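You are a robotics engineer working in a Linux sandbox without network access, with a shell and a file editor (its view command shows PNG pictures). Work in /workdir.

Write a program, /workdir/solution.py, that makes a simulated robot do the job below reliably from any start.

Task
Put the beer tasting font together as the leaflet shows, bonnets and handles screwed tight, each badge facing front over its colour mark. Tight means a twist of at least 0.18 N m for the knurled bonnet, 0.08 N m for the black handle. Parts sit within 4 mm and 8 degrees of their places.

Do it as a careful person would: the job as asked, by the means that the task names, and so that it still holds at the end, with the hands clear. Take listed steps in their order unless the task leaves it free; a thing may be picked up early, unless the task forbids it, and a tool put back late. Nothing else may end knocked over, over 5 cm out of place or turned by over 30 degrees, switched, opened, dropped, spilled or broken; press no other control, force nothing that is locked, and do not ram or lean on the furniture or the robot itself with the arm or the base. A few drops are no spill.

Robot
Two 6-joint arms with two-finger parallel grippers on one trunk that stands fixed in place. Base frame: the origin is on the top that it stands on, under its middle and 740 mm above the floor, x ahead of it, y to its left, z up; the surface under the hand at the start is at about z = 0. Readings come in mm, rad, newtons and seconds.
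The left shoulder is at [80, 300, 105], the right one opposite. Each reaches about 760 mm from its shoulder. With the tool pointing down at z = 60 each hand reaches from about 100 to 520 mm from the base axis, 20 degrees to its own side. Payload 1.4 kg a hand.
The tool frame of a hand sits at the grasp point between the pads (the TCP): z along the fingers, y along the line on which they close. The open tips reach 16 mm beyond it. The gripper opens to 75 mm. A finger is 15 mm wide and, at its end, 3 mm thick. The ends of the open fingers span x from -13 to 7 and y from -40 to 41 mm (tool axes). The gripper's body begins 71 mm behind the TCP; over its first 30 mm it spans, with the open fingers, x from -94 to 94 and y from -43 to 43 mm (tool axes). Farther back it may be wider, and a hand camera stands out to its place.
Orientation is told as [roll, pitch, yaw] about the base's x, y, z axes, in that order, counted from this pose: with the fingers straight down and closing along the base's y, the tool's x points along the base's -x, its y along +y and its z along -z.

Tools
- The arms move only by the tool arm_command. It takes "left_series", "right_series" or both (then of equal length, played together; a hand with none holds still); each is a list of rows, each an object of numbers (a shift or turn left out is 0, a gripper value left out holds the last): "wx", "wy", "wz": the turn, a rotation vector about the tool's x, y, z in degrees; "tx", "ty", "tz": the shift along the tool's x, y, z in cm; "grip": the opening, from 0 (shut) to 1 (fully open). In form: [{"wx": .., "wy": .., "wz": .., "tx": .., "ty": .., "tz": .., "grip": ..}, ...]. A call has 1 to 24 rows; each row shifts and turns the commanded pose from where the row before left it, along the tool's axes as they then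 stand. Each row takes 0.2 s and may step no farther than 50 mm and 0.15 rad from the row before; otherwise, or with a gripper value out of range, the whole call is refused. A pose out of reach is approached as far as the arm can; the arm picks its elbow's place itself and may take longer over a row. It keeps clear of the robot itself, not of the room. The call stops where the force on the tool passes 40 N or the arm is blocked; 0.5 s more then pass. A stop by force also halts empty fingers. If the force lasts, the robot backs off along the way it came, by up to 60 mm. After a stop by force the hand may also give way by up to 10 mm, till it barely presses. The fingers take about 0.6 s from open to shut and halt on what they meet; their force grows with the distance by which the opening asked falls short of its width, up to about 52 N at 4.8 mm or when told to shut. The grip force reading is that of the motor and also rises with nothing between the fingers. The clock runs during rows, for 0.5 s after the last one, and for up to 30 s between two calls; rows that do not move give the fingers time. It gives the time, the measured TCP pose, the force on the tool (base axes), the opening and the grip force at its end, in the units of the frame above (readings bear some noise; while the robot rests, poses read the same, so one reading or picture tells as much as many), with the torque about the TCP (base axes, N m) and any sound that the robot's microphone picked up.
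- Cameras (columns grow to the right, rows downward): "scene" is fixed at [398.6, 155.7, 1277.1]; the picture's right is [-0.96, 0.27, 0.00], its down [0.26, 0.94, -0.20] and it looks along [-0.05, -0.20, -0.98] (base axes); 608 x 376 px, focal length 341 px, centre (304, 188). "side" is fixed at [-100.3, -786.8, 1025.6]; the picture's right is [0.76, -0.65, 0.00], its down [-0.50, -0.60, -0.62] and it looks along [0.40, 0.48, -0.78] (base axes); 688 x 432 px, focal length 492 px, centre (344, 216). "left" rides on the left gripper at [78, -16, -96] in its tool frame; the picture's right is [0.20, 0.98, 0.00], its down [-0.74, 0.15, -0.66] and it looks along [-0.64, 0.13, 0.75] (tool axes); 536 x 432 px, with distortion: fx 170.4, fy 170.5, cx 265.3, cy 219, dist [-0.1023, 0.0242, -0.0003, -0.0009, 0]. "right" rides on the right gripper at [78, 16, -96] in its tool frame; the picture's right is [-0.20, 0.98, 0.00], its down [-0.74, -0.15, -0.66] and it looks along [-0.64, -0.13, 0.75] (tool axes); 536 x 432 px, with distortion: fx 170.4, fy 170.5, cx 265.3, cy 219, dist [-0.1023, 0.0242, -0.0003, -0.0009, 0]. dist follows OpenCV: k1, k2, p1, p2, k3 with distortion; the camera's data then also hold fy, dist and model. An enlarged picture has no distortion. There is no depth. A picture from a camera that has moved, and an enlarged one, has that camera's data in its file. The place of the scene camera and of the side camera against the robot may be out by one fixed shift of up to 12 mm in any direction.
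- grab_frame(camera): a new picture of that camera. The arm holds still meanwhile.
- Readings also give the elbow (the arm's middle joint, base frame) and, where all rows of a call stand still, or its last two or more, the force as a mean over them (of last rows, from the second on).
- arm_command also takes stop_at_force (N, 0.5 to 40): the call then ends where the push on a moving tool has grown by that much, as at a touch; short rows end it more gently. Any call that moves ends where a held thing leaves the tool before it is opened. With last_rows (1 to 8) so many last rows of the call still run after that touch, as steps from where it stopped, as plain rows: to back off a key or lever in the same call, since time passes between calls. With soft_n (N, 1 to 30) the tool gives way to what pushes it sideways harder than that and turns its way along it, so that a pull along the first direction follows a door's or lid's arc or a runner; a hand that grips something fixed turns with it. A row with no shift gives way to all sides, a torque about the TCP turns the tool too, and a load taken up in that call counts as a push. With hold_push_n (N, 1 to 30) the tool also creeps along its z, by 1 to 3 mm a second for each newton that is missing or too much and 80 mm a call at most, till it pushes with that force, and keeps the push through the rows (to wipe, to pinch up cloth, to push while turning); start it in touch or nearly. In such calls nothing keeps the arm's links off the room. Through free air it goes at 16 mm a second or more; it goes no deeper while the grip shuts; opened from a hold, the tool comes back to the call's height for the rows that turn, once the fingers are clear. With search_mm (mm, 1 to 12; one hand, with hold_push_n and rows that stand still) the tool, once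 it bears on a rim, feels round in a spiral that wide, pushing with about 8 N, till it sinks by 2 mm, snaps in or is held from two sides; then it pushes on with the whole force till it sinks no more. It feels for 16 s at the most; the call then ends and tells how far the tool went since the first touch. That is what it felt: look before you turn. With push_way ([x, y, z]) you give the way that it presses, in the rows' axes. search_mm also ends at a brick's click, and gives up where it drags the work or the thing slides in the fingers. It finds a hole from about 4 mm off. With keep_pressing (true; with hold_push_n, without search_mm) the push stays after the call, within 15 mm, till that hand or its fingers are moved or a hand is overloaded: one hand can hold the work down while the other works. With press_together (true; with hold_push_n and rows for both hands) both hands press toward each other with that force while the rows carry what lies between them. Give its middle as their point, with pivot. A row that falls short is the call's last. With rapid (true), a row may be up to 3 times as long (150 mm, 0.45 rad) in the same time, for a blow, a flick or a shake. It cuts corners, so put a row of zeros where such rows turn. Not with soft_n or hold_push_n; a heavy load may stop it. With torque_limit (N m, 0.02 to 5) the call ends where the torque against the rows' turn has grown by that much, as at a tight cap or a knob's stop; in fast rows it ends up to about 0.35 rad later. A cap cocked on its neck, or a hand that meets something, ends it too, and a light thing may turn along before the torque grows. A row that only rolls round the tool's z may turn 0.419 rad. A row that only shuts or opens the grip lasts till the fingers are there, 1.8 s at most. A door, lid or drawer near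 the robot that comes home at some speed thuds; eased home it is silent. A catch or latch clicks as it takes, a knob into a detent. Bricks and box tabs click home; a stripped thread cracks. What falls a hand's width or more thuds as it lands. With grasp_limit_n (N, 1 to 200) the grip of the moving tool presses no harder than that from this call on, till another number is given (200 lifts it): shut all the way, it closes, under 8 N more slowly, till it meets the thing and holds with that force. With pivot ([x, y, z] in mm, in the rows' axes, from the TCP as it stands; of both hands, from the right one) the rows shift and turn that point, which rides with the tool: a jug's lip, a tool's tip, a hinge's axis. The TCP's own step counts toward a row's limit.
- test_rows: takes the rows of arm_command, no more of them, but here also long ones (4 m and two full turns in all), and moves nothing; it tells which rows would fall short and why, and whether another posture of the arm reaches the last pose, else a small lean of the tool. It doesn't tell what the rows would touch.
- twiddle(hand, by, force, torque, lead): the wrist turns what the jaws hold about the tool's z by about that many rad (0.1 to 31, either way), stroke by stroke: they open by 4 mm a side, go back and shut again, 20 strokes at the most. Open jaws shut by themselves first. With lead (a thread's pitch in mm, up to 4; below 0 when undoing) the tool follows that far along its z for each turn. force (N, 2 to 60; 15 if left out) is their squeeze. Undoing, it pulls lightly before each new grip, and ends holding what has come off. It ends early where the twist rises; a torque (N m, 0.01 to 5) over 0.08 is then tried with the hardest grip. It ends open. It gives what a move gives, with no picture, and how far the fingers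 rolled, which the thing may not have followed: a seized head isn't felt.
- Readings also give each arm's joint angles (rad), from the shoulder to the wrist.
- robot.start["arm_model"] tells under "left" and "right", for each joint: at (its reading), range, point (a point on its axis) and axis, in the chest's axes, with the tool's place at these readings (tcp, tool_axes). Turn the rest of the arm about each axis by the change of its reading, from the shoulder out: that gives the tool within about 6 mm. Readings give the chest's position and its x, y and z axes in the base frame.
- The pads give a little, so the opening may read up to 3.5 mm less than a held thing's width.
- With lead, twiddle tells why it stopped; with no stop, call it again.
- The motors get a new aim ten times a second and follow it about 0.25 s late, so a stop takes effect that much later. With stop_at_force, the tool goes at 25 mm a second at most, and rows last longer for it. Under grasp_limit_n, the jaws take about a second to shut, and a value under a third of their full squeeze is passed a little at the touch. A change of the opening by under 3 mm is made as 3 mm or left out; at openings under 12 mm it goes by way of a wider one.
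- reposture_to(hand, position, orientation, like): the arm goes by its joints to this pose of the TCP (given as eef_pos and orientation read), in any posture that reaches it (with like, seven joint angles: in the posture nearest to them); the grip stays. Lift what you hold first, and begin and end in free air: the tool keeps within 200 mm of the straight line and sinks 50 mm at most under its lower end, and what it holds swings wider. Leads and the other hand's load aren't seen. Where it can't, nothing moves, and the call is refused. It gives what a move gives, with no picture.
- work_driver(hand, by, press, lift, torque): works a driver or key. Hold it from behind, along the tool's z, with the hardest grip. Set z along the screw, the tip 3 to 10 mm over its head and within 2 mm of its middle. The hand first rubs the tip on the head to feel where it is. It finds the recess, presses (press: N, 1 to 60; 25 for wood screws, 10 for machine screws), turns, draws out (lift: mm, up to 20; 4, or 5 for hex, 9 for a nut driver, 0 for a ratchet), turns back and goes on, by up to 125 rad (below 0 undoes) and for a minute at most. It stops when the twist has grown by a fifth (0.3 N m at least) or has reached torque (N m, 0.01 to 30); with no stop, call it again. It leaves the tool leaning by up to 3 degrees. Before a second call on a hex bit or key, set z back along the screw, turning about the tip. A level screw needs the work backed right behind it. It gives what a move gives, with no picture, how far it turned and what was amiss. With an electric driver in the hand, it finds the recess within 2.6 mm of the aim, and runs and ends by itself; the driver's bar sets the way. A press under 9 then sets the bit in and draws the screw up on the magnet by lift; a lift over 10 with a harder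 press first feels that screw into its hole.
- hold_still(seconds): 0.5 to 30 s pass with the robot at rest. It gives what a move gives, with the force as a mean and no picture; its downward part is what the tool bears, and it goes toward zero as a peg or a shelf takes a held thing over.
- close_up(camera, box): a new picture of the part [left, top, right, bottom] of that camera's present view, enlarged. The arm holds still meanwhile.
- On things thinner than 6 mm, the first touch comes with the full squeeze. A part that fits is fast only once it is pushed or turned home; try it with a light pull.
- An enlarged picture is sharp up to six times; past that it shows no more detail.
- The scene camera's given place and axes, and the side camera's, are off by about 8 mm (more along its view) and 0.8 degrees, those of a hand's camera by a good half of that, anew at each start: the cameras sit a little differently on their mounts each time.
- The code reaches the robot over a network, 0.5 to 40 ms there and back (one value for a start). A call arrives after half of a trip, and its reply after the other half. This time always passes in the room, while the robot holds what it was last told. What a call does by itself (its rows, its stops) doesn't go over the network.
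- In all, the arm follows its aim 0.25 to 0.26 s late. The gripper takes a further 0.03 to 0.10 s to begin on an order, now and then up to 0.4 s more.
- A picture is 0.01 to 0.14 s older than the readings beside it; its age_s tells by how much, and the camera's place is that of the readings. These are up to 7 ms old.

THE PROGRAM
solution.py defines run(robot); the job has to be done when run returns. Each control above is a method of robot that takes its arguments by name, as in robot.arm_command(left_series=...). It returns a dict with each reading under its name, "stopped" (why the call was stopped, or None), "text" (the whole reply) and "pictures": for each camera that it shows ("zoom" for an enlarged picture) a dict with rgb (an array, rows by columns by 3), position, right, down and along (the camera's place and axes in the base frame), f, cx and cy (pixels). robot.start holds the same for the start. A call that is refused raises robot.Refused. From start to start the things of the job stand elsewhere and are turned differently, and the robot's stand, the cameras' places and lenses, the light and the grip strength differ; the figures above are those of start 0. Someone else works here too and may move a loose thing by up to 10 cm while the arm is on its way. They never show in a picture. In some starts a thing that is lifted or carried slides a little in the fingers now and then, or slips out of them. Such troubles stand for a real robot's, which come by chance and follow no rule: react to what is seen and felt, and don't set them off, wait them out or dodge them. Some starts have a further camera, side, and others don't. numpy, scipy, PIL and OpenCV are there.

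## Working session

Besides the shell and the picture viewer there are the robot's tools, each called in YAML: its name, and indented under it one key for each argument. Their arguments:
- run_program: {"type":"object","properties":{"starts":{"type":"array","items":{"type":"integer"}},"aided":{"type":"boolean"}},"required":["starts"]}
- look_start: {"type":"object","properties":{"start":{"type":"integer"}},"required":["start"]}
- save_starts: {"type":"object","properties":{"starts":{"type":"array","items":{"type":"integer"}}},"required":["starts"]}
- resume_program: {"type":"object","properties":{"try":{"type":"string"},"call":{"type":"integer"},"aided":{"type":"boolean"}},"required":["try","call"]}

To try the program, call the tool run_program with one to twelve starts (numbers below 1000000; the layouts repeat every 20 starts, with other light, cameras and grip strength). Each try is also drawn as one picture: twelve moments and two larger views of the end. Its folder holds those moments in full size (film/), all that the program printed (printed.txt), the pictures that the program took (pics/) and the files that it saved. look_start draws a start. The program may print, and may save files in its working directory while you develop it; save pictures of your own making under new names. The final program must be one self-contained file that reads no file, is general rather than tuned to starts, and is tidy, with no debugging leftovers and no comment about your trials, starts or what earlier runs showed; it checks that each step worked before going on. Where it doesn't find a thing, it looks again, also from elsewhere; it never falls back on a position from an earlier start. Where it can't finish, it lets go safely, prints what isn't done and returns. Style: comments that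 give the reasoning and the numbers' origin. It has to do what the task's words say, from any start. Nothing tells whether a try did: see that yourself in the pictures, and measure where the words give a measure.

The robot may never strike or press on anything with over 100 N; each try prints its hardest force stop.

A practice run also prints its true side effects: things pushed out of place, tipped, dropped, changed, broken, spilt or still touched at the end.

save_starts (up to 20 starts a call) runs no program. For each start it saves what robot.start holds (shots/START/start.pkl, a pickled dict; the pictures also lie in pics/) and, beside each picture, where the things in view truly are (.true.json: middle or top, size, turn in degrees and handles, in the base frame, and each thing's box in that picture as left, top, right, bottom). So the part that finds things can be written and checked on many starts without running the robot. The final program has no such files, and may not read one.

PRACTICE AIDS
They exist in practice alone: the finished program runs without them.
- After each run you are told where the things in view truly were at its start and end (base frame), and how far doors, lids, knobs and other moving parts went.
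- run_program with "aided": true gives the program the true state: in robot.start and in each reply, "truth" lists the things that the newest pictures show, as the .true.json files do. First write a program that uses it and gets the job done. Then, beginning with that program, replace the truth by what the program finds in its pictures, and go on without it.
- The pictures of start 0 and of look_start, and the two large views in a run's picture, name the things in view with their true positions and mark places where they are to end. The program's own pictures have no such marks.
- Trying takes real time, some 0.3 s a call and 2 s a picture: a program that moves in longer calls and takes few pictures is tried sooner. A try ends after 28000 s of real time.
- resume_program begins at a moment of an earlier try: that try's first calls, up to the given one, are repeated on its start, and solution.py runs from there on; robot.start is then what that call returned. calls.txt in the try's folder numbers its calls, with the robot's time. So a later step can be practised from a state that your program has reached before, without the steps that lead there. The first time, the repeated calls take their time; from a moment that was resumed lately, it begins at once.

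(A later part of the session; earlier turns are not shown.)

```bash
cd /workdir && cat src/e_arm.py src/f_bench.py
```

```text
# ======================================================================== the arms

class Arm:
    """One arm with its camera. Poses given to it and by it are true poses in the world, which
    is the base frame as it is tied to the font."""

    def __init__(self, bench, hand):
        self.bench, self.hand, self.posture = bench, hand, Posture(hand, bench.doubts)
        self.command = self.reading()
        self.lens = Picture(bench.robot.start['pictures'][hand])
        self.mount = inv(self.reading()) @ self.lens.C
        self.held, self.grip, self.held_width, self.drift = None, None, 0., np.zeros(6)

    # -------------------------------------------------------------------- readings
    def value(self, name):
        return self.bench.readings[f'{self.hand}_{name}']

    def reading(self):
        R = Rotation.from_euler('xyz', self.value('orientation')).as_matrix()
        return pose(R, self.value('eef_pos')) @ FINGERS_DOWN

    def joints(self):
        return solve_joints(self.hand, self.reading())

    def tool(self):
        return self.posture.tool(self.joints())

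    def width(self):
        return max(self.value('gripper_width'), 0.)

    def body(self, margin=2.):
        """The hand, and the arm's links, as things that hide others or are in their way."""
        points = apply(self.posture.base(), chain(self.hand, self.joints())[0])
        points[0, 2] = 0
        links = [Rod(a, b, 42 + margin, weight=0) for a, b in zip(points[:4], points[1:5])]
        links += [Ball(p, 52 + margin, weight=0) for p in points[1:5]]
        eye = self.mount[:3, 3]
        camera = [Ball(eye + [14, 0, -17], 21, weight=0), Rod(eye + [7, 0, -15], (-13, 0, -122), 8, weight=0)]
        return [Thing('hand', hand_solids(self.width(), margin) + camera, (0, 0, -90), 150, self.tool()),
                Thing('arm', links, points[2], 480, np.eye(4))]

    # -------------------------------------------------------------------- moving
    def send(self, rows, **options):
        """Returns whether all rows ran. Otherwise the command goes on from where the tool is."""
        for k in range(0, len(rows), 24):
            reply = self.bench.robot.arm_command(**{self.hand + '_series': rows[k:k + 24]}, **options)
            self.bench.readings = reply
            if reply['stopped']:
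                break
        distance, angle = apart(self.command, self.reading())
        done = not reply['stopped'] and distance < 25 and angle < .2
        if not done:
            self.command = self.reading()
        if self.held:
            self.held.T = self.tool() @ self.grip
            if not self.feels(self.held_width):
                part, self.held = self.held, None
                raise Lost(f'the {part.name} slipped out of the fingers')
        return done

    def feels(self, width):
        """Whether the shut fingers hold something that wide; the pads give by up to 3.5 mm."""
        return max(width - 4, width / 3) < self.width() < width + 3

    def follow(self, commands, step=45., opening=None, **options):
        """Straight from command to command, in rows of at most step mm and step / 320 rad."""
        rows = []
        for goal in commands:
            distance, angle = apart(self.command, goal)
            count = max(1, math.ceil(max(distance, angle * 320) / step))
            for left in range(count, 0, -1):
                ahead = between(self.command, goal, 1 / left)
                x = untwist(inv(self.command) @ ahead) * ([.1] * 3 + [1 / DEG] * 3)
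                rows.append(dict(zip(('tx', 'ty', 'tz', 'wx', 'wy', 'wz'), x.tolist())))
                self.command = ahead
        if opening is not None:
            rows[0]['grip'] = min(opening / FULL_WIDTH, 1.)
        return self.send(rows, **options)

    def command_for(self, T):
        return chain(self.hand, self.posture.joints(T))[2]

    def glide(self, *poses, **options):
        return self.follow([self.command_for(T) for T in poses], **options)

    def nudge(self, *poses, learn=.6, step=8., **options):
        """A short, exact move. The soft joints rest a few mm off their aim, and wander by about
        one, so a share of each miss is learnt and allowed for in the next move."""
        goals = [self.command_for(T) for T in poses]
        done = self.follow([goal @ twist(self.drift) for goal in goals], step, **options)
        most = np.repeat((7, .02), 3)
        self.drift = (self.drift + learn * untwist(inv(self.reading()) @ goals[-1])).clip(-most, most)
        return done

    def miss(self, T, point=PAD_CORNER):
        """By how much a point of the tool misses the place that it has at T."""
        return apply(self.tool(), point) - apply(T, point)

    def settle(self, T, within=.5, point=PAD_CORNER, tries=8):
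        """Nudges till the point is so near its place sideways; height is half as critical."""
        for _ in range(tries):
            if np.linalg.norm(self.miss(T, point) * [1, 1, .5]) < within:
                break
            self.nudge(T)

    def open(self, width):
        self.held = None
        self.send([{'grip': min(width / FULL_WIDTH, 1.)}])

    def close(self, force):
        self.send([{'grip': 0.}, {}, {}], grasp_limit_n=force)

    # -------------------------------------------------------------------- planning
    def gaps(self, joints, width, things, load=None):
        """For each set of joint readings, the gap (mm) between each point of the hand and the
        nearest of the things or the table; also the points' heights and their distances from
        the fingertips. load is a held part."""
        balls = hand_balls(width, self.mount[:3, 3])
        levers = np.hypot(*(balls[:, :3] - PAD_CORNER)[:, ::2].T)
        if load:
            outline = part_outline(load)
            balls = np.vstack([balls, np.column_stack([apply(self.grip, outline[:, :3]), outline[:, 3]])])
        base, points, own = self.posture.base(), [], []
        for q in joints:
            links, _, T = chain(self.hand, self.posture.bent(q))
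            forearm = links[2] + np.outer((.4, .7, 1), links[3] - links[2])
            hand = apply(T @ twist(self.posture.x[Posture.TOOL]), balls[:, :3])
            points.append(apply(base, np.vstack([hand, forearm])))
            # The robot refuses to bring the camera near the arm's own foot and upper link.
            rods = [Rod(links[0] * [1, 1, 0], links[0] + 40 * Z, 100), Rod(links[1], links[2], 95)]
            own.append(min(rod.distance(apply(T, self.mount[None, :3, 3]))[0] for rod in rods))
        levers = np.r_[levers, np.zeros(len(balls) - len(levers)), [200] * 3]
        radii, points = np.tile(np.r_[balls[:, 3], [55] * 3], len(joints)), np.concatenate(points)
        heights = points[:, 2] - radii
        gaps = heights.copy()
        for thing in things:
            near = np.flatnonzero(np.linalg.norm(points - thing.centre(), axis=1) - radii < thing.radius + 30)
            if len(near):
                gaps[near] = np.minimum(gaps[near], thing.distance(points[near]) - radii[near])
        gaps = gaps.reshape(len(joints), -1)
        gaps[:, -1] = np.minimum(gaps[:, -1], np.array(own) + 8)
        return gaps, heights.reshape(gaps.shape), levers

    def ease(self, poses, width, ignore=None):
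        """How well the arm can take these poses for fine work: from 0 (barely) to 1, or below 0.
        The fingertips are placed to half a millimetre, the far parts of the hand to a centimetre."""
        joints = []
        for T in poses:
            joints.append(self.posture.joints(T))
            if joint_room(joints[-1]) < .04:
                return -1.
        gaps, _, levers = self.gaps(joints, width, [t for t in self.bench.obstacles() if t is not ignore])
        room = (min(map(joint_room, joints)) - .04) / .2
        return min(room, (gaps / (.5 + np.minimum(.1 * levers, 12))).min() - .4, 1.)

    def clearances(self, joints, width):
        """Room (mm) for travelling, beyond a margin that grows from the fingertips to 8 mm.
        Unknown loose parts are up to 76 mm high, so the table counts as that much higher."""
        things = [t for t in self.bench.obstacles() if t is not self.held] + self.bench.other(self).body(margin=35)
        gaps, heights, levers = self.gaps(joints, width, things, self.held)
        return np.column_stack([(gaps - np.minimum(.15 * levers, 8)).min(1), heights.min(1) - 76])

    def route(self, goal, width):
        """Joint readings to pass on the way to goal. If the straight way is not free, random
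        branches grow from both ends till two meet, and the detour is then cut short."""
        start, random = self.joints(), np.random.default_rng(0)
        ends = self.clearances([start, goal], width)

        def free(a, b):
            way = joint_steps(a, b, 20)[::-1]
            # Near a tight end the way may be as tight as that end, elsewhere it has 10 mm to spare.
            from_ends = np.abs(way[:, None] - [start, goal]).max(2, keepdims=True) * 400
            needed = (np.minimum(ends, 10) - [1, 8] + .05 * from_ends).min(1).clip(max=10)
            return all((self.clearances(way[k::4], width) > needed[k::4]).all() for k in range(min(4, len(way))))

        def nearest(branches, q):
            return min(branches, key=lambda branch: np.linalg.norm((branch[-1] - q) * JOINT_LEVERS))

        trees, way = ([[start]], [[goal]]), [start, goal] if free(start, goal) else None
        for attempt in range(1500):
            if way:
                break
            side, size = attempt % 2, min(.2 + attempt / 300, .9)
            aim = start + (goal - start) * random.uniform(-.1, 1.1) + size * random.normal([0, -.6, .2, 0, 0, 0], .7)
            aim = aim.clip(*(JOINT_RANGE + [.08, -.08]).T)
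            branch = nearest(trees[side], aim)
            via = branch[-1] + (aim - branch[-1]) * random.choice((.15, .4, 1))
            if free(branch[-1], via):
                trees[side].append(branch + [via])
                other = nearest(trees[1 - side], via)
                if free(via, other[-1]):
                    way = (branch + [via] + other[::-1])[::1 - 2 * side]
        if not way:
            raise Failed(f'no free way for the {self.hand} arm')
        stops = [0]
        while stops[-1] < len(way) - 1:
            stops.append(next(k for k in range(len(way) - 1, 0, -1) if k == stops[-1] + 1 or free(way[stops[-1]], way[k])))
        return [way[k] for k in stops[1:]]

    def travel(self, T, opening=None):
        """To T along a free way. In joint space no point of the way is out of reach."""
        goal, self.drift = self.posture.joints(T), np.zeros(6)
        for _ in range(3):
            stops = [self.joints()] + self.route(goal, max(self.width(), opening or 0))
            way = np.vstack([joint_steps(a, b, 40) for a, b in zip(stops, stops[1:])])
            if self.follow([chain(self.hand, q)[2] for q in way], step=49, opening=opening):
                return
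        raise Failed(f'the {self.hand} arm is stopped on its way')

    # -------------------------------------------------------------------- seeing
    def pictures(self, *regions, wide=True):
        """The wide picture, and an enlarged one of each region (centre, radius)."""
        C, robot = self.tool() @ self.mount, self.bench.robot
        self.lens.C = C
        shots = [robot.grab_frame(camera=self.hand)['pictures'][self.hand]] if wide else []
        shots += [robot.close_up(camera=self.hand, box=zoom_box(self.lens, *region))['pictures']['zoom'] for region in regions]
        return [Picture(shot, C) for shot in shots]

    def expect(self, thing):
        """How the twist by which this hand misjudges a thing goes with the errors of arms and
        boards, and that twist's covariance."""
        rate, board = np.zeros((6, 72)), thing.board or thing
        if thing is not self.held:
            rate[:, Doubts.SLOTS[self.hand]] = -adjoint(inv(thing.T)) @ self.posture.move_to(self.joints())
        if board.name in Doubts.SLOTS:
            rate[:, Doubts.SLOTS[board.name]] = adjoint(inv(thing.T) @ board.T)
        return rate, rate @ self.bench.doubts.cov @ rate.T + thing.doubt + spread([.2] * 3, [.001] * 3)

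    def match(self, thing, pictures, **effort):
        """Fits a thing in this hand's pictures."""
        prior, C = self.expect(thing)[1], self.tool() @ self.mount
        for picture in pictures:
            picture.C = C
        return search([(p, thing.solids) for p in pictures], thing.T, prior, self.bench.blockers(thing), **effort)

    def sight(self, thing, pictures, least=.35):
        """Fits a thing. If the share least of its edges is found, the misfit is shared out
        between the thing's pose and the arm's errors. Returns whether it was."""
        fit, (rate, prior), C = self.match(thing, pictures), self.expect(thing), pictures[0].C
        self.bench.note(self.hand, thing, pictures, fit)
        if min(fit.score, fit.all_round) < least or fit.hits < 20:
            return False
        self.bench.learn(rate, prior, fit)
        self.bench.correct(thing, prior, fit)
        C = thing.T @ inv(fit.T) @ C
        for picture in pictures:
            picture.C = C
        if self.held:
            self.held.T = self.tool() @ self.grip
        return True


def joint_steps(a, b, step):
    """Joint readings from a (left out) to b that move the tool by about step mm each."""
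    turn_rate = np.abs([b[0] - a[0], (b - a)[1:4].sum(), b[4] - a[4], b[5] - a[5]])
    count = max(np.linalg.norm((b - a) * JOINT_LEVERS), 320 * np.linalg.norm(turn_rate)) / step
    return np.linspace(a, b, math.ceil(count + 1e-9) + 1)[1:]


def part_outline(part):
    """Points with radii that cover a part."""
    if part.kind in ('tray', 'grid'):
        return np.array([(x, y, z, 0) for x in np.linspace(-135, 135, 19) for y in (-28, 0, 28) for z in (0, part.height)])
    if part.kind == 'badge':
        return np.array([(0, 25 * math.sin(a), 47 + 25 * math.cos(a), 4) for a in np.arange(12) * 30 * DEG] + [(0, 0, 8, 8)])
    r = {'pin': 7, 'washer': 10.5, 'bonnet': 15.6, 'handle': 13}[part.kind]
    return np.array([(r * math.cos(a), r * math.sin(a), z, 0) for a in np.arange(8) * 45 * DEG
                     for z in np.linspace(0, part.height, part.height // 15 + 2)])


def zoom_box(lens, centre, radius):
    """The part of a camera's view that holds a ball; enlarging gains nothing beyond six times."""
    point = apply(inv(lens.C), centre)
    uv = lens.pixels(point + radius * np.vstack([across(unit(point)), -np.array(across(unit(point)))]))
    half = lens.size * np.clip((np.ptp(uv, axis=0) / lens.size).max(), 1 / 6, 1) / 2
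    middle = np.clip(lens.pixels(point), half, lens.size - half)
    return [int(v) for v in np.r_[middle - half, middle + half].round()]


# ======================================================================== the bench

class Bench:
    """What is known of the work place."""

    def __init__(self, robot):
        self.robot, self.readings = robot, robot.start
        self.things, self.font, self.earlier, self.doubts = [], None, {}, Doubts()
        self.cameras = {name: Picture(data).C for name, data in robot.start['pictures'].items() if name not in SIDE}
        self.arms = {hand: Arm(self, hand) for hand in SIDE}
        # The scene camera's pole stands on the base frame's origin.
        self.pole = Thing('pole', [upright(0, 0, 0, 900, 60)], (0, 0, 300), 400, np.eye(4))
        # The font stands about in the middle of the table, 840 mm from the wall on its left.
        self.wall = Thing('wall', [Box((-900, 760, 0), (900, 900, 900))], (0, 0, 0), 1500, shift(y=-190))

    def other(self, arm):
        return self.arms['left' if arm.hand == 'right' else 'right']

    def obstacles(self):
        return self.things + [self.pole, self.wall]

    def blockers(self, thing):
        return [t for t in self.things if t is not thing] + [t for arm in self.arms.values() for t in arm.body()]

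    def put(self, thing, T, doubt=None):
        """Corrects a thing's pose, and with a board that of the parts on it."""
        for part in self.things:
            if part.board is thing:
                part.T = T @ inv(thing.T) @ part.T
        thing.T = T
        if doubt is not None and thing.name in STORED:
            self.doubts.renew(thing.name, doubt)
        elif doubt is not None:
            thing.doubt = doubt
        if thing not in self.things:
            self.things.append(thing)

    def learn(self, rate, prior, fit):
        errors = self.doubts.learn(rate, prior, fit)
        for hand, arm in self.arms.items():
            arm.posture.x += errors[hand]
        for board in self.things:
            if board.name in STORED:
                self.put(board, board.T @ twist(errors[board.name]))

    def correct(self, thing, prior, fit):
        """Gives the thing that share of a fit's twist which its own doubt has in the prior."""
        gain = thing.doubt @ np.linalg.inv(prior)
        thing.doubt = thing.doubt - gain @ (prior - fit.cov) @ gain.T
        self.put(thing, thing.T @ twist(gain @ fit.x))
        for arm in self.arms.values():
            if arm.held is thing:
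                arm.grip = inv(arm.tool()) @ thing.T

    def forget(self, part):
        part.board = None
        if part in self.things:
            self.things.remove(part)

    def watch(self, part):
        """Fits a part near the font from the fixed cameras, each set right by the font first."""
        for name, C in self.cameras.items():
            box = zoom_box(Picture(self.robot.start['pictures'][name], C), part.centre(), 175)
            picture = Picture(self.robot.close_up(camera=name, box=box)['pictures']['zoom'], C)
            fit = search([(picture, self.font.solids)], self.font.T, spread([1.] * 3, [.001] * 3), self.blockers(self.font))
            self.note(name, self.font, [picture], fit)
            picture.C = self.font.T @ inv(fit.T) @ C
            prior = part.doubt + spread([.7] * 3, [.003] * 3)
            fit = search([(picture, part.solids)], part.T, prior, self.blockers(part))
            self.note(name, part, [picture], fit)
            if fit.score > .4 and fit.hits > 30:
                self.correct(part, prior, fit)

    def clear_for(self, arm=None):
        """One arm works at a time; the other waits at the side."""
        for other in self.arms.values():
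            if other is not arm and apart(other.tool(), park_pose(other.hand))[0] > 60:
                other.travel(park_pose(other.hand))

    def overview(self):
        """From each fixed camera, the wide picture and three enlarged ones that cover the table."""
        views = {}
        for name, C in self.cameras.items():
            wide = Picture(self.robot.grab_frame(camera=name)['pictures'][name], C)
            boxes = [zoom_box(wide, (370, y, 30), 290) for y in (300, -130, -540)]
            views[name] = [wide] + [Picture(self.robot.close_up(camera=name, box=box)['pictures']['zoom'], C) for box in boxes]
        return views

    def note(self, *what):
        pass


def park_pose(hand, heading=100 * DEG):
    """Drawn in and swung aside: clear of the wall, and hiding little from the fixed cameras."""
    return flat(*arm_base(hand)[:2], heading * SIDE[hand]) @ pointing((190, 0, 285), 0, 35 * DEG)


def viewpoint(arm, point, distance, tilt, turned_by=0.):
    """A free tool pose from which the camera sees a point past the fingers: as near as may be
    to the given distance, tilt, and heading off the arm's own direction. None if there is none."""
    radial = math.atan2(*(point - arm_base(arm.hand))[1::-1])
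    options = itertools.product(np.arange(0, 71, 10) * DEG, np.arange(-80, 81, 20) * DEG, (1, 1.25, 1.5, 1.9))
    for t, heading, farther in sorted(options, key=lambda o: 1.5 * abs(o[0] - tilt) + abs(o[1] - turned_by) + 2 * o[2]):
        T = pointing((0, 0, 0), radial + heading, t)
        T[:3, 3] = point - T[:3, :3] @ (arm.mount[:3, 3] + distance * farther * unit([-.2, 0, 1]))
        q = arm.posture.joints(T)
        if joint_room(q) > .15 and arm.clearances([q], FULL_WIDTH).min() > 20:
            return T
    return None


def calibrate(arm):
    """Finds the hand camera's true place from the fingers, which it sees against the bare table
    between the arms."""
    s = SIDE[arm.hand]
    arm.travel(pointing((150, 100 * s, 130), -75 * DEG * s))
    pictures, widths = [], []
    for width in (75, 45, 19, 0):
        arm.open(width)
        pictures += arm.pictures((apply(arm.tool(), (0, 0, -15)), 52), wide=False)
        widths.append(arm.width())
    arm.mount, score = find_mount(pictures, widths, arm.mount)
    return score
```

```bash
cd /workdir && cat src/g_find.py src/g_hunt.py src/h_plan.py
```

```text
# ======================================================================== finding things

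class TopView:
    """Pictures from one camera laid onto the level plane at height z, in cells of CELL mm.
    Colours are relative to the table's, which fills most of the area that the arms reach."""

    CELL, CORNER, SIZE = 2.5, np.array([40., -900.]), (272, 624)

    def __init__(self, pictures, z, blockers):
        cells = self.CORNER + self.CELL * np.indices(self.SIZE).transpose(1, 2, 0)
        points, eye = np.dstack([cells, np.full(self.SIZE, z)]), pictures[0].C[:3, 3]
        self.rgb, self.seen = np.zeros(points.shape, np.float32), np.zeros(self.SIZE, bool)
        for picture in pictures:
            local = apply(inv(picture.C), points)
            shown = picture.shows(local)
            image = picture.blurred(.7)
            layer = cv2.remap(image, picture.pixels(local).astype(np.float32), None, cv2.INTER_LINEAR)
            both = shown & self.seen
            gain = np.median((self.rgb[both] + 1) / (layer[both] + 1), axis=0) if both.any() else 1
            self.rgb[shown], self.seen = (layer * gain)[shown], self.seen | shown
        sights = (points[::2, ::2] - eye).reshape(-1, 3)
        hidden = np.any([thing.hides(eye, sights) for thing in blockers], 0).reshape(-1, self.SIZE[1] // 2)
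        self.seen &= cv2.dilate(np.kron(hidden, np.ones((2, 2))), np.ones((3, 3))) == 0
        self.rgb = np.where(self.seen[..., None], self.rgb / np.median(self.rgb[self.seen], axis=0), 1)

    def warmth(self):
        return (self.rgb[..., 0] - self.rgb[..., 2]) / (self.rgb.sum(2) + .5)

    def darkness(self):
        return -np.log(self.rgb.max(2).clip(.25, 1.1))

    def stripes(self):
        grey = np.log(self.rgb.mean(2) + .2)
        return np.abs(grey - cv2.GaussianBlur(grey, (0, 0), 1.5))

    def oddness(self, size):
        """How far each colour is from the usual one within size mm."""
        image = np.uint8((np.log(self.rgb + .15) * 60 + 140).clip(0, 255))
        usual = cv2.medianBlur(image, 2 * round(size / self.CELL) + 1)
        return (np.linalg.norm(image - usual.astype(float), axis=2) / 60).clip(max=1.2)

    def change(self, earlier):
        return np.linalg.norm(np.log((self.rgb + .15) / (earlier.rgb + .15)), axis=2) + ~earlier.seen

    def only_near(self, point, reach):
        cells = self.CORNER + self.CELL * np.indices(self.SIZE).transpose(1, 2, 0)
        self.seen &= np.linalg.norm(cells - point[:2], axis=2) < reach

    def patches(self, feature, length, width, count):
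        """Level poses of the rectangles in which the feature most exceeds that all round them."""
        step = min(.3, .35 * width / length, 20 / length)
        yaws = np.linspace(0, math.pi, round(math.pi / step), endpoint=False)
        offsets = lattice(*[(math.hypot(length, width) / 2 + 12, self.CELL)] * 2)
        side, scores = math.isqrt(len(offsets)), []
        layers = np.dstack([feature * self.seen, self.seen]).astype(np.float32)
        for yaw in yaws:
            beyond = (np.abs(offsets @ rotation(yaw * Z)[:2, :2]) - [length / 2, width / 2]).max(1).reshape(side, side)
            inner, outer = (cv2.filter2D(layers, -1, mask / mask.sum(), borderType=cv2.BORDER_CONSTANT)
                            for mask in (beyond < 0, (beyond > 2) & (beyond < 12)))
            scores.append((inner[..., 0] / (inner[..., 1] + .1) - outer[..., 0] / (outer[..., 1] + .01))
                          * np.sqrt(outer[..., 1].clip(0)))
        best, turned_by, found = np.max(scores, 0), yaws[np.argmax(scores, 0)], []
        for _ in range(count):
            cell = np.unravel_index(best.argmax(), self.SIZE)
            found.append(flat(*(self.CORNER + self.CELL * np.array(cell)), turned_by[cell]))
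            cv2.circle(best, (int(cell[1]), int(cell[0])), round(.6 * max(width, length / 2) / self.CELL), -9, -1)
        return found


# What tells a thing from above: a feature, and the height, length and width of its patch.
SIGNS = {'font': (TopView.warmth, 170, 264, 53), 'parts board': (TopView.warmth, 10, 219, 129),
         'handle board': (TopView.warmth, 10, 219, 129), 'tray': (TopView.darkness, 20, 269, 55),
         'grid': (TopView.stripes, 14, 270, 56)}
STORED_DOUBT = spread(1.5, 1.5, .5, .01, .01, .01)
LEVEL_DOUBT = spread(7, 7, 2, .004, .004, .05)


def most_central(pictures, point):
    return min(pictures[1:] or pictures, key=lambda p: np.abs(p.pixels(apply(inv(p.C), point)) / p.size - .5).max())


def candidates(bench, thing, pictures, count):
    feature, z, length, width = SIGNS[thing.kind or thing.name]
    view = TopView(pictures, z, bench.blockers(thing))
    return view.patches(feature(view), length, width, count)


def facing_robot(T):
    return T if T[0, 0] > 0 else T @ turn(Z, math.pi)


def find_font(bench, views):
    """The font defines the world; the fixed cameras' poses are corrected to agree with it."""
    font = font_model()
    for camera, pictures in list(views.items()):
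        trials = [facing_robot(T @ turn(Z, math.pi / 2)) for T in candidates(bench, font, pictures, 2)]
        fits = [search([(most_central(pictures, T[:3, 3]), font.solids)], T, spread(9, 9, 12, .012, .012, .04),
                       bench.blockers(font)) for T in (trials if font.T is None else [font.T])]
        fit = max(fits, key=lambda fit: fit.hits)
        bench.note(camera, font, [most_central(pictures, fit.T[:3, 3])], fit)
        if fit.score < .35:
            del bench.cameras[camera], views[camera]
            continue
        if font.T is None:
            font.T = flat(*fit.T[:2, 3], yaw_of(fit.T))
        bench.cameras[camera][:] = font.T @ inv(fit.T) @ bench.cameras[camera]
    if font.T is None:
        raise Failed('the font is not to be seen')
    bench.font = font
    bench.put(font, font.T)
    bench.wall.T = shift(y=max(font.T[1, 3], bench.wall.T[1, 3]))


def find_leaflets(bench, views):
    """The two cards stand behind the work. They matter only as things not to knock over."""
    fits = [(search([(pictures[0], card.solids) for pictures in views.values()], flat(580, y, yaw),
                    spread(45, 60, 5, .01, .01, .07), bench.blockers(card), keep=1), card)
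            for card in map(leaflet_model, (420, 297)) for y in (-550, -350, -100, 150, 350) for yaw in (-.2, 0, .2)]
    while fits:
        fit, card = max(fits, key=lambda pair: pair[0].hits * pair[0].score)
        card.T = flat(*fit.T[:2, 3], yaw_of(fit.T))
        bench.note('scene', card, views['scene'][:1], fit)
        bench.things.append(card)
        fits = [(f, c) for f, c in fits if c is not card and abs(f.T[1, 3] - fit.T[1, 3]) > 340]


def find(bench, thing, views, telltales=()):
    """Looks for a board, the tray or the grid on the table. Returns whether it was found."""
    fits = []
    for pictures in views.values():
        for T in candidates(bench, thing, pictures, 3):
            if all(math.dist(T[:2, 3], other.centre()[:2]) > 70 for other in bench.things if other is not thing):
                shown = [(most_central(p, T[:3, 3]), thing.solids + list(telltales)) for p in views.values()]
                fits.append((search(shown, facing_robot(T), LEVEL_DOUBT, bench.blockers(thing), keep=2), shown))
    if not fits:
        return False
    fit, shown = max(fits, key=lambda pair: pair[0].hits * pair[0].score ** 2)
    bench.note('scene', thing, [p for p, _ in shown], fit)
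    if fit.score < .45:
        return False
    bench.put(thing, flat(*fit.T[:2, 3], yaw_of(fit.T)), spread(3, 3, .3, .002, .002, .015))
    return True


def survey(bench):
    for arm in bench.arms.values():
        start, s = arm.tool()[:3, 3], SIDE[arm.hand]
        # The hands start over the low things; back and outward leads away from the font.
        arm.glide(pointing(start + [-50, 25 * s, 35], 0, 12 * DEG), *(park_pose(arm.hand, h * DEG) for h in (25, 50, 75, 100)))
    views = bench.earlier = bench.overview()
    find_font(bench, views)
    find_leaflets(bench, views)
    washers = [Ring((x, 0, 23), Z, 10.45, WHITE, 3.) for x in (-75, 0, 75)]
    for thing, telltales in ((parts_board_model(), washers), (handle_board_model(), ()),
                             (part_model('tray'), ()), (part_model('grid'), ())):
        if not find(bench, thing, views, telltales):
            raise Failed(f'the {thing.name} is not to be seen')
        for kind, y, z in STORED.get(thing.name, ()):
            for x in (-75, 0, 75):
                part = part_model(kind)
                part.board = thing
                bench.put(part, thing.T @ shift(x, y, z), STORED_DOUBT)


# ======================================================================== looking for lost parts

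# Length and width of the patch that a small part makes from above.
PATCHES = {'pin': (55, 10), 'washer': (19, 19), 'bonnet': (28, 26), 'handle': (60, 24), 'badge': (52, 50)}
# A part that has fallen over rests on two rings, given by their heights along it and their radii.
RINGS = {'pin': ((20, 7), (64.5, 3.9)), 'bonnet': ((0, 15.6), (16, 15.6)),
         'handle': ((0, 9.2), (64.5, 13.25)), 'badge': ((0, 3.5), (70, 3.5))}


def ground(bench, point):
    """The height of what a part would lie on there: table, board, plate, tray or grid."""
    heights = np.arange(44.5, 0, -1)
    line = np.column_stack([np.tile(point[:2], (len(heights), 1)), heights])
    inside = np.any([thing.distance(line) < 0 for thing in bench.things if thing.radius > 100], 0)
    return heights[inside.argmax()] + .5 if inside.any() else 0.


def lying(bench, part, point, yaw):
    """The pose of a part that lies with its middle over the point and its top toward yaw."""
    way, ((z0, r0), (z1, r1)) = np.array([math.cos(yaw), math.sin(yaw), 0]), RINGS[part.kind]
    h0, h1 = (ground(bench, point + (z - part.height / 2) * way) + r for z, r in RINGS[part.kind])
    slope = math.asin(np.clip((h1 - h0) / (z1 - z0), -.6, .6))
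    middle = max(h0 + (part.height / 2 - z0) * math.sin(slope), ground(bench, point) + (r0 + r1) / 2)
    return flat(*point[:2], yaw, middle) @ turn(Y, math.pi / 2 - slope) @ shift(z=-part.height / 2)


def resting_poses(bench, part, point, count):
    """The ways in which a part can rest at a point, with count directions where that matters."""
    yaws, standing = np.arange(count) * 2 * math.pi / count, flat(*point[:2], 0, ground(bench, point))
    if part.kind in ('tray', 'grid'):
        return [standing @ turn(Z, yaw / 2) for yaw in yaws]
    poses = [lying(bench, part, point, yaw) for yaw in yaws if part.kind in RINGS]
    if part.kind == 'badge':
        return poses + [T @ turn(Z, math.pi) for T in poses]
    return [standing] + poses


def stored_places(bench, kind):
    """The empty places for such a part on its board."""
    places = [board.T @ shift(x, y, z) for board in bench.things
              for stored, y, z in STORED.get(board.name, ()) if stored == kind for x in (-75, 0, 75)]
    return [T for T in places if all(math.dist(t.T[:3, 3], T[:3, 3]) > 15 for t in bench.things if t.kind)]


def resting_doubt(part, T, slide):
    """Doubt about a pose that rests on something, tipping and turning about the part's middle."""
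    upright_and_round = abs(T[2, 2]) > .9 and part.kind != 'badge'
    carried = adjoint(inv(T) @ shift(*apply(T, part.middle)))
    tip, spin = (.03, .001) if upright_and_round else (.05, .14)
    return carried @ spread(slide, slide, 1.5, tip, tip, spin) @ carried.T


def sight_marks(arm, point, pictures):
    """Sights the board or font that is nearest to the point, which sets the arm right there."""
    marks = [t for t in arm.bench.things if t is arm.bench.font or t.name in STORED]
    mark = min(marks, key=lambda t: t.distance(point[None])[0])
    return mark.distance(point[None])[0] > 130 or arm.sight(mark, pictures)


def go_and_see(bench, point, distance, tilt, turned_by=0., rather=None):
    """Brings a hand's camera to a view of the point. Returns the arm, or None if neither can."""
    for arm in sorted(bench.arms.values(), key=lambda a: math.dist(point, arm_base(a.hand)) - 150 * (a is rather)):
        bench.clear_for(arm)
        T = viewpoint(arm, point, distance, tilt, turned_by)
        if T is not None:
            arm.travel(T, FULL_WIDTH)
            return arm
    return None


def identify(arm, part, point):
    """Tries all the ways in which the part could rest on the sight line through the point."""
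    bench = arm.bench
    pictures = arm.pictures((point, part.radius + 35), wide=False)
    eye, trials = pictures[0].C[:3, 3], []
    poses = resting_poses(bench, part, point, 16)
    if part.kind == 'bonnet':
        poses.append(poses[0] @ shift(z=part.height) @ turn(X, math.pi))
    poses = [shift(*(eye - point)[:2] * (apply(T, part.middle)[2] - point[2]) / (eye - point)[2]) @ T for T in poses]
    for part.T in poses + [T for T in stored_places(bench, part.kind) if math.dist(T[:2, 3], point[:2]) < 50]:
        part.doubt = resting_doubt(part, part.T, 6)
        fit = arm.match(part, pictures, budget=1000, keep=2)
        trials.append((fit.all_round * math.sqrt(fit.hits), part.T @ twist(fit.x)))
    part.T = max(trials, key=lambda trial: trial[0])[1]
    if abs(part.T[2, 2]) < .8 and part.kind in RINGS and part.kind != 'badge':
        part.T = shift(*part.T[:3, 3]) @ turn(Z, math.atan2(part.T[1, 2], part.T[0, 2])) @ turn(Y, lean_of(part.T))
    part.doubt = resting_doubt(part, part.T, 3)
    return arm.sight(part, pictures, .5)


def scan(bench, part, point, reach, tilt=10 * DEG):
    """Looks for a small part within reach of the point, with a hand's camera."""
    arm = go_and_see(bench, point, 200, tilt)
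    if arm is None:
        return False
    pictures = arm.pictures((point, reach + 40))
    sight_marks(arm, point, pictures)
    view = TopView(pictures, max(ground(bench, point), BOARD_TOP) + 2, bench.blockers(part))
    feature = view.oddness(PATCHES[part.kind][1] + 25)
    view.only_near(point, reach + 50)
    spots = [np.r_[T[:2, 3], max(ground(bench, point), BOARD_TOP) + 2] for T in view.patches(feature, *PATCHES[part.kind], 4)]
    return any(identify(arm, part, spot) for spot in spots)


def hunt(bench, part):
    """Finds a lost part: round where it was, where the fixed cameras see something odd that
    has changed, and at last by sweeping the table and the corners under the font."""
    last = part.centre() * [1, 1, 0] + BOARD_TOP * Z
    bench.forget(part)
    if ground(bench, last) + part.height > part.centre()[2]:
        part.doubt = resting_doubt(part, part.T, 3)
        arm = go_and_see(bench, part.centre(), 120 + part.radius, 35 * DEG)
        if arm and look_at_part(arm, part, .5):
            return
    if part.kind in PATCHES and scan(bench, part, last, 100):
        return
    bench.clear_for()
    views, earlier = bench.overview(), bench.earlier
    if part.kind not in PATCHES:
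        if find(bench, part, views):
            return
    else:
        for name, pictures in views.items():
            view = TopView(pictures, BOARD_TOP + 2, bench.blockers(part))
            feature = view.oddness(PATCHES[part.kind][1] + 25)
            if name in earlier:
                feature = np.minimum(feature, view.change(TopView(earlier[name], BOARD_TOP + 2, [bench.pole])))
            for T in view.patches(feature, *PATCHES[part.kind], 3):
                if scan(bench, part, T[:3, 3] + BOARD_TOP * Z, 30):
                    return
        spots = [np.array([x, y, BOARD_TOP]) for x in (200, 370, 540) for y in range(-680, 681, 170)]
        for spot in sorted(spots, key=lambda spot: math.dist(spot, last))[:12]:
            if scan(bench, part, spot, 110, 30 * DEG):
                return
    raise Failed(f'the {part.name} is nowhere to be seen')


def colours_at(pictures, points):
    """Which of the three colours is at which of three points."""
    chromas = []
    for picture, point in zip(pictures, points):
        pixels = picture.pixels(apply(inv(picture.C), point)).round().astype(int).clip(0, picture.size - 1)
        rgb = np.median(picture.rgb[pixels[:, 1], pixels[:, 0]], axis=0)
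        chromas.append(rgb / (rgb.sum() + 20))
    return max(itertools.permutations(COLOURS), key=lambda names: sum(c @ COLOURS[n] for c, n in zip(chromas, names)))


def read_marks(bench):
    """Each hand looks at the font from two sides, to learn its arm's errors. Returns the
    colours of the marks, from the left."""
    font, colours = bench.font, None
    for arm in bench.arms.values():
        bench.clear_for(arm)
        calibrate(arm)
        for tilt, turned_by in ((55 * DEG, 0.), (40 * DEG, .6 * SIDE[arm.hand])):
            T = viewpoint(arm, apply(font.T, (-70, 0, 150)), 260, tilt, turned_by)
            if T is not None:
                arm.travel(T, FULL_WIDTH)
                pictures = arm.pictures((font.centre() + 40 * Z, 180))
                if arm.sight(font, pictures) and not colours:
                    patch = np.c_[np.zeros(15), lattice((6, 3), (2, 2))]
                    marks = [apply(font.T, patch + (-7.75, y, 206.3)) for y in (TAP_PITCH, 0, -TAP_PITCH)]
                    colours = colours_at(pictures[1:] * 3, marks)
    if not colours:
        raise Failed('the colour marks are not to be seen')
    return colours


def check_boards(bench):
    """Looks at the parts on each board, reads the badges' colours, and finds what has strayed."""
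    missing = []
    for board in [thing for thing in bench.things if thing.name in STORED]:
        arm = go_and_see(bench, board.centre(), 230, 25 * DEG)
        if arm is None or not arm.sight(board, arm.pictures((board.centre(), 140))):
            raise Failed(f'the {board.name} is not to be seen from near')
        for kind, y, z in STORED[board.name]:
            row = [part for part in bench.things if part.board is board and part.kind == kind]
            pictures = [arm.pictures((part.centre(), part.radius + 25), wide=False)[0] for part in row]
            if kind == 'badge':
                # The top of the face, which the badge in front does not hide.
                patch = np.c_[np.full(15, -3.4), lattice((8, 4), (2, 2)) + (0, 65)]
                for part, colour in zip(row, colours_at(pictures, [apply(part.T, patch) for part in row])):
                    part.solids, part.colour, part.name = part_model(kind, colour).solids, colour, f'{colour} badge'
            missing += [part for part, picture in zip(row, pictures) if not arm.sight(part, [picture], .45)]
    for part in missing:
        bench.forget(part)
    return missing


# ======================================================================== choosing grasps

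class Grasp:
    """The tool's pose G in a part's axes, the width held there, the opening to come with,
    the squeeze (N), and what speaks against it."""

    def __init__(self, G, width, opening, force, cost):
        self.G, self.width, self.opening, self.force, self.cost = G, width, opening, force, cost


def cornered(point, heading, tilt):
    """The tilted tool with the lowest corner of its fingertips at the point."""
    return pointing(point, heading, tilt) @ shift(*-PAD_CORNER)


# Round parts are held from the side, since the wrist cannot point straight down as high up as
# the taps. Width, opening, squeeze, and ways to hold: the tilts (degrees from the axis), the
# height of the fingertips' corner, how far it reaches past the axis, and the cost. The later
# ways serve for parts that lie on the table.
ROUND = {'pin': (7.8, 30, 20, [((35, 45, 55), 40, 1.5, 0), ((60, 70), 42, -1, .5), ((80, 90), 42, 3, .5)]),
         'washer': (20.9, 38, 15, [((35, 45, 55), -1.5, .5, 0), ((25, 35, 40), .9, .5, .5)]),
         'bonnet': (31.2, 50, 25, [((30, 37, 45, 55), 3, 2, 0), ((60, 75, 90), 1.5, 5, .5)]),
         'handle': (26.5, 50, 25, [((45, 52, 60), 50, 7, 0), ((60, 66, 72), 52, 5, .3), ((80, 90), 56, 8, .5)])}


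def list_grasps(kind):
    if kind in ROUND:
        *squeeze, ways = ROUND[kind]
        return [Grasp(cornered((past, 0, height), 0, tilt * DEG), *squeeze, cost)
                for tilts, height, past, cost in ways for tilt in tilts]
    if kind == 'badge':
        # By the rim and slanted, so that the camera passes between the handles; or by the faces.
        disc = shift(z=47)
        rims = [Grasp(disc @ turn(X, way * roll * DEG) @ pointing((0, 0, 0), 0, tilt * DEG) @ shift(z=-9), 58, 70, 30, 0)
                for way in (1, -1) for roll in (10, 25, 35, 42, 48) for tilt in (0, 12, 18, 24, 38, 45, 52)]
        return rims + [Grasp(disc @ pointing((0, 0, 0), way * 90 * DEG, tilt * DEG) @ shift(z=-6), 8, 32, 30, .1)
                       for way in (1, -1) for tilt in (10, 25, 40, 50)]
    if kind == 'tray':
        return [Grasp(cornered((0, way * 26.7, 8), 0, tilt * DEG), 2, 26, 50, 0) for way in (1, -1) for tilt in (5, 20, 35)]
    return [Grasp(cornered((x, 0, 6.5), 0, tilt * DEG), 55.6, 68, 60, abs(x) / 300)
            for x, tilt in ((20, 0), (17, 5), (-47, 20), (49, 20), (-30, 35), (-38, 28), (0, 10))]


def symmetries(kind):
    """The turns about its own z that leave a part as it was."""
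    count = 24 if kind in ROUND else 1 if kind == 'badge' else 2
    return [turn(Z, 2 * math.pi * k / count) for k in range(count)]


def way_off(part, T, tool):
    """The shift, as steep as the jaws allow, that takes open fingers off a part at T."""
    outline, way = part_outline(part), unit(Z - tool[2, 1] * tool[:3, 1])
    depth = ((apply(T, outline[:, :3]) - apply(tool, PAD_CORNER)) @ way + outline[:, 3]).max()
    return shift(*way * max(depth + 10, 25))


class Stop:
    """A pose T in which a part is picked up or put down. It comes and goes along the direction
    way, and is free of what holds it from the distance entry on."""

    def __init__(self, part, T, entry=0., way=Z):
        self.part, self.T, self.entry, self.way, self.known = part, T, entry, way, {}

    def best(self, arm, grasp):
        """The ease of the grasp here, and the part's pose among its likes that gives it."""
        if (arm, grasp) not in self.known:
            options = [(-1., self.T)]
            for T in (self.T @ S for S in symmetries(self.part.kind)):
                tool = T @ grasp.G
                if tool[2, 2] < .05 and joint_room(solve_joints(arm.hand, tool)) > -.1:
                    poses = [tool, way_off(self.part, T, tool) @ tool, shift(*self.way * (self.entry + 6)) @ tool]
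                    ease = arm.ease(poses, grasp.opening, self.part)
                    # Of two that are as easy, the one with the straighter wrist.
                    options.append((ease * (1 - .05 * np.abs(arm.posture.joints(tool)[4:]).sum()), T))
            self.known[arm, grasp] = max(options, key=lambda option: option[0])
        return self.known[arm, grasp]


class Carry:
    """One way to take a part from one stop to another."""

    def __init__(self, arm, grasp, start, end):
        self.arm, self.grasp, self.start, self.end = arm, grasp, start, end
        self.ease, self.start_T = start.best(arm, grasp)
        if self.ease > 0:
            other, self.end_T = end.best(arm, grasp)
            self.ease = min(self.ease, other)
        self.merit = self.ease / (1 + 4 * grasp.cost)


def best_carry(bench, grasps, start, end):
    carry = max((Carry(arm, grasp, start, end) for arm in bench.arms.values() for grasp in grasps),
                key=lambda carry: carry.merit)
    return carry if carry.ease > 0 else None
```

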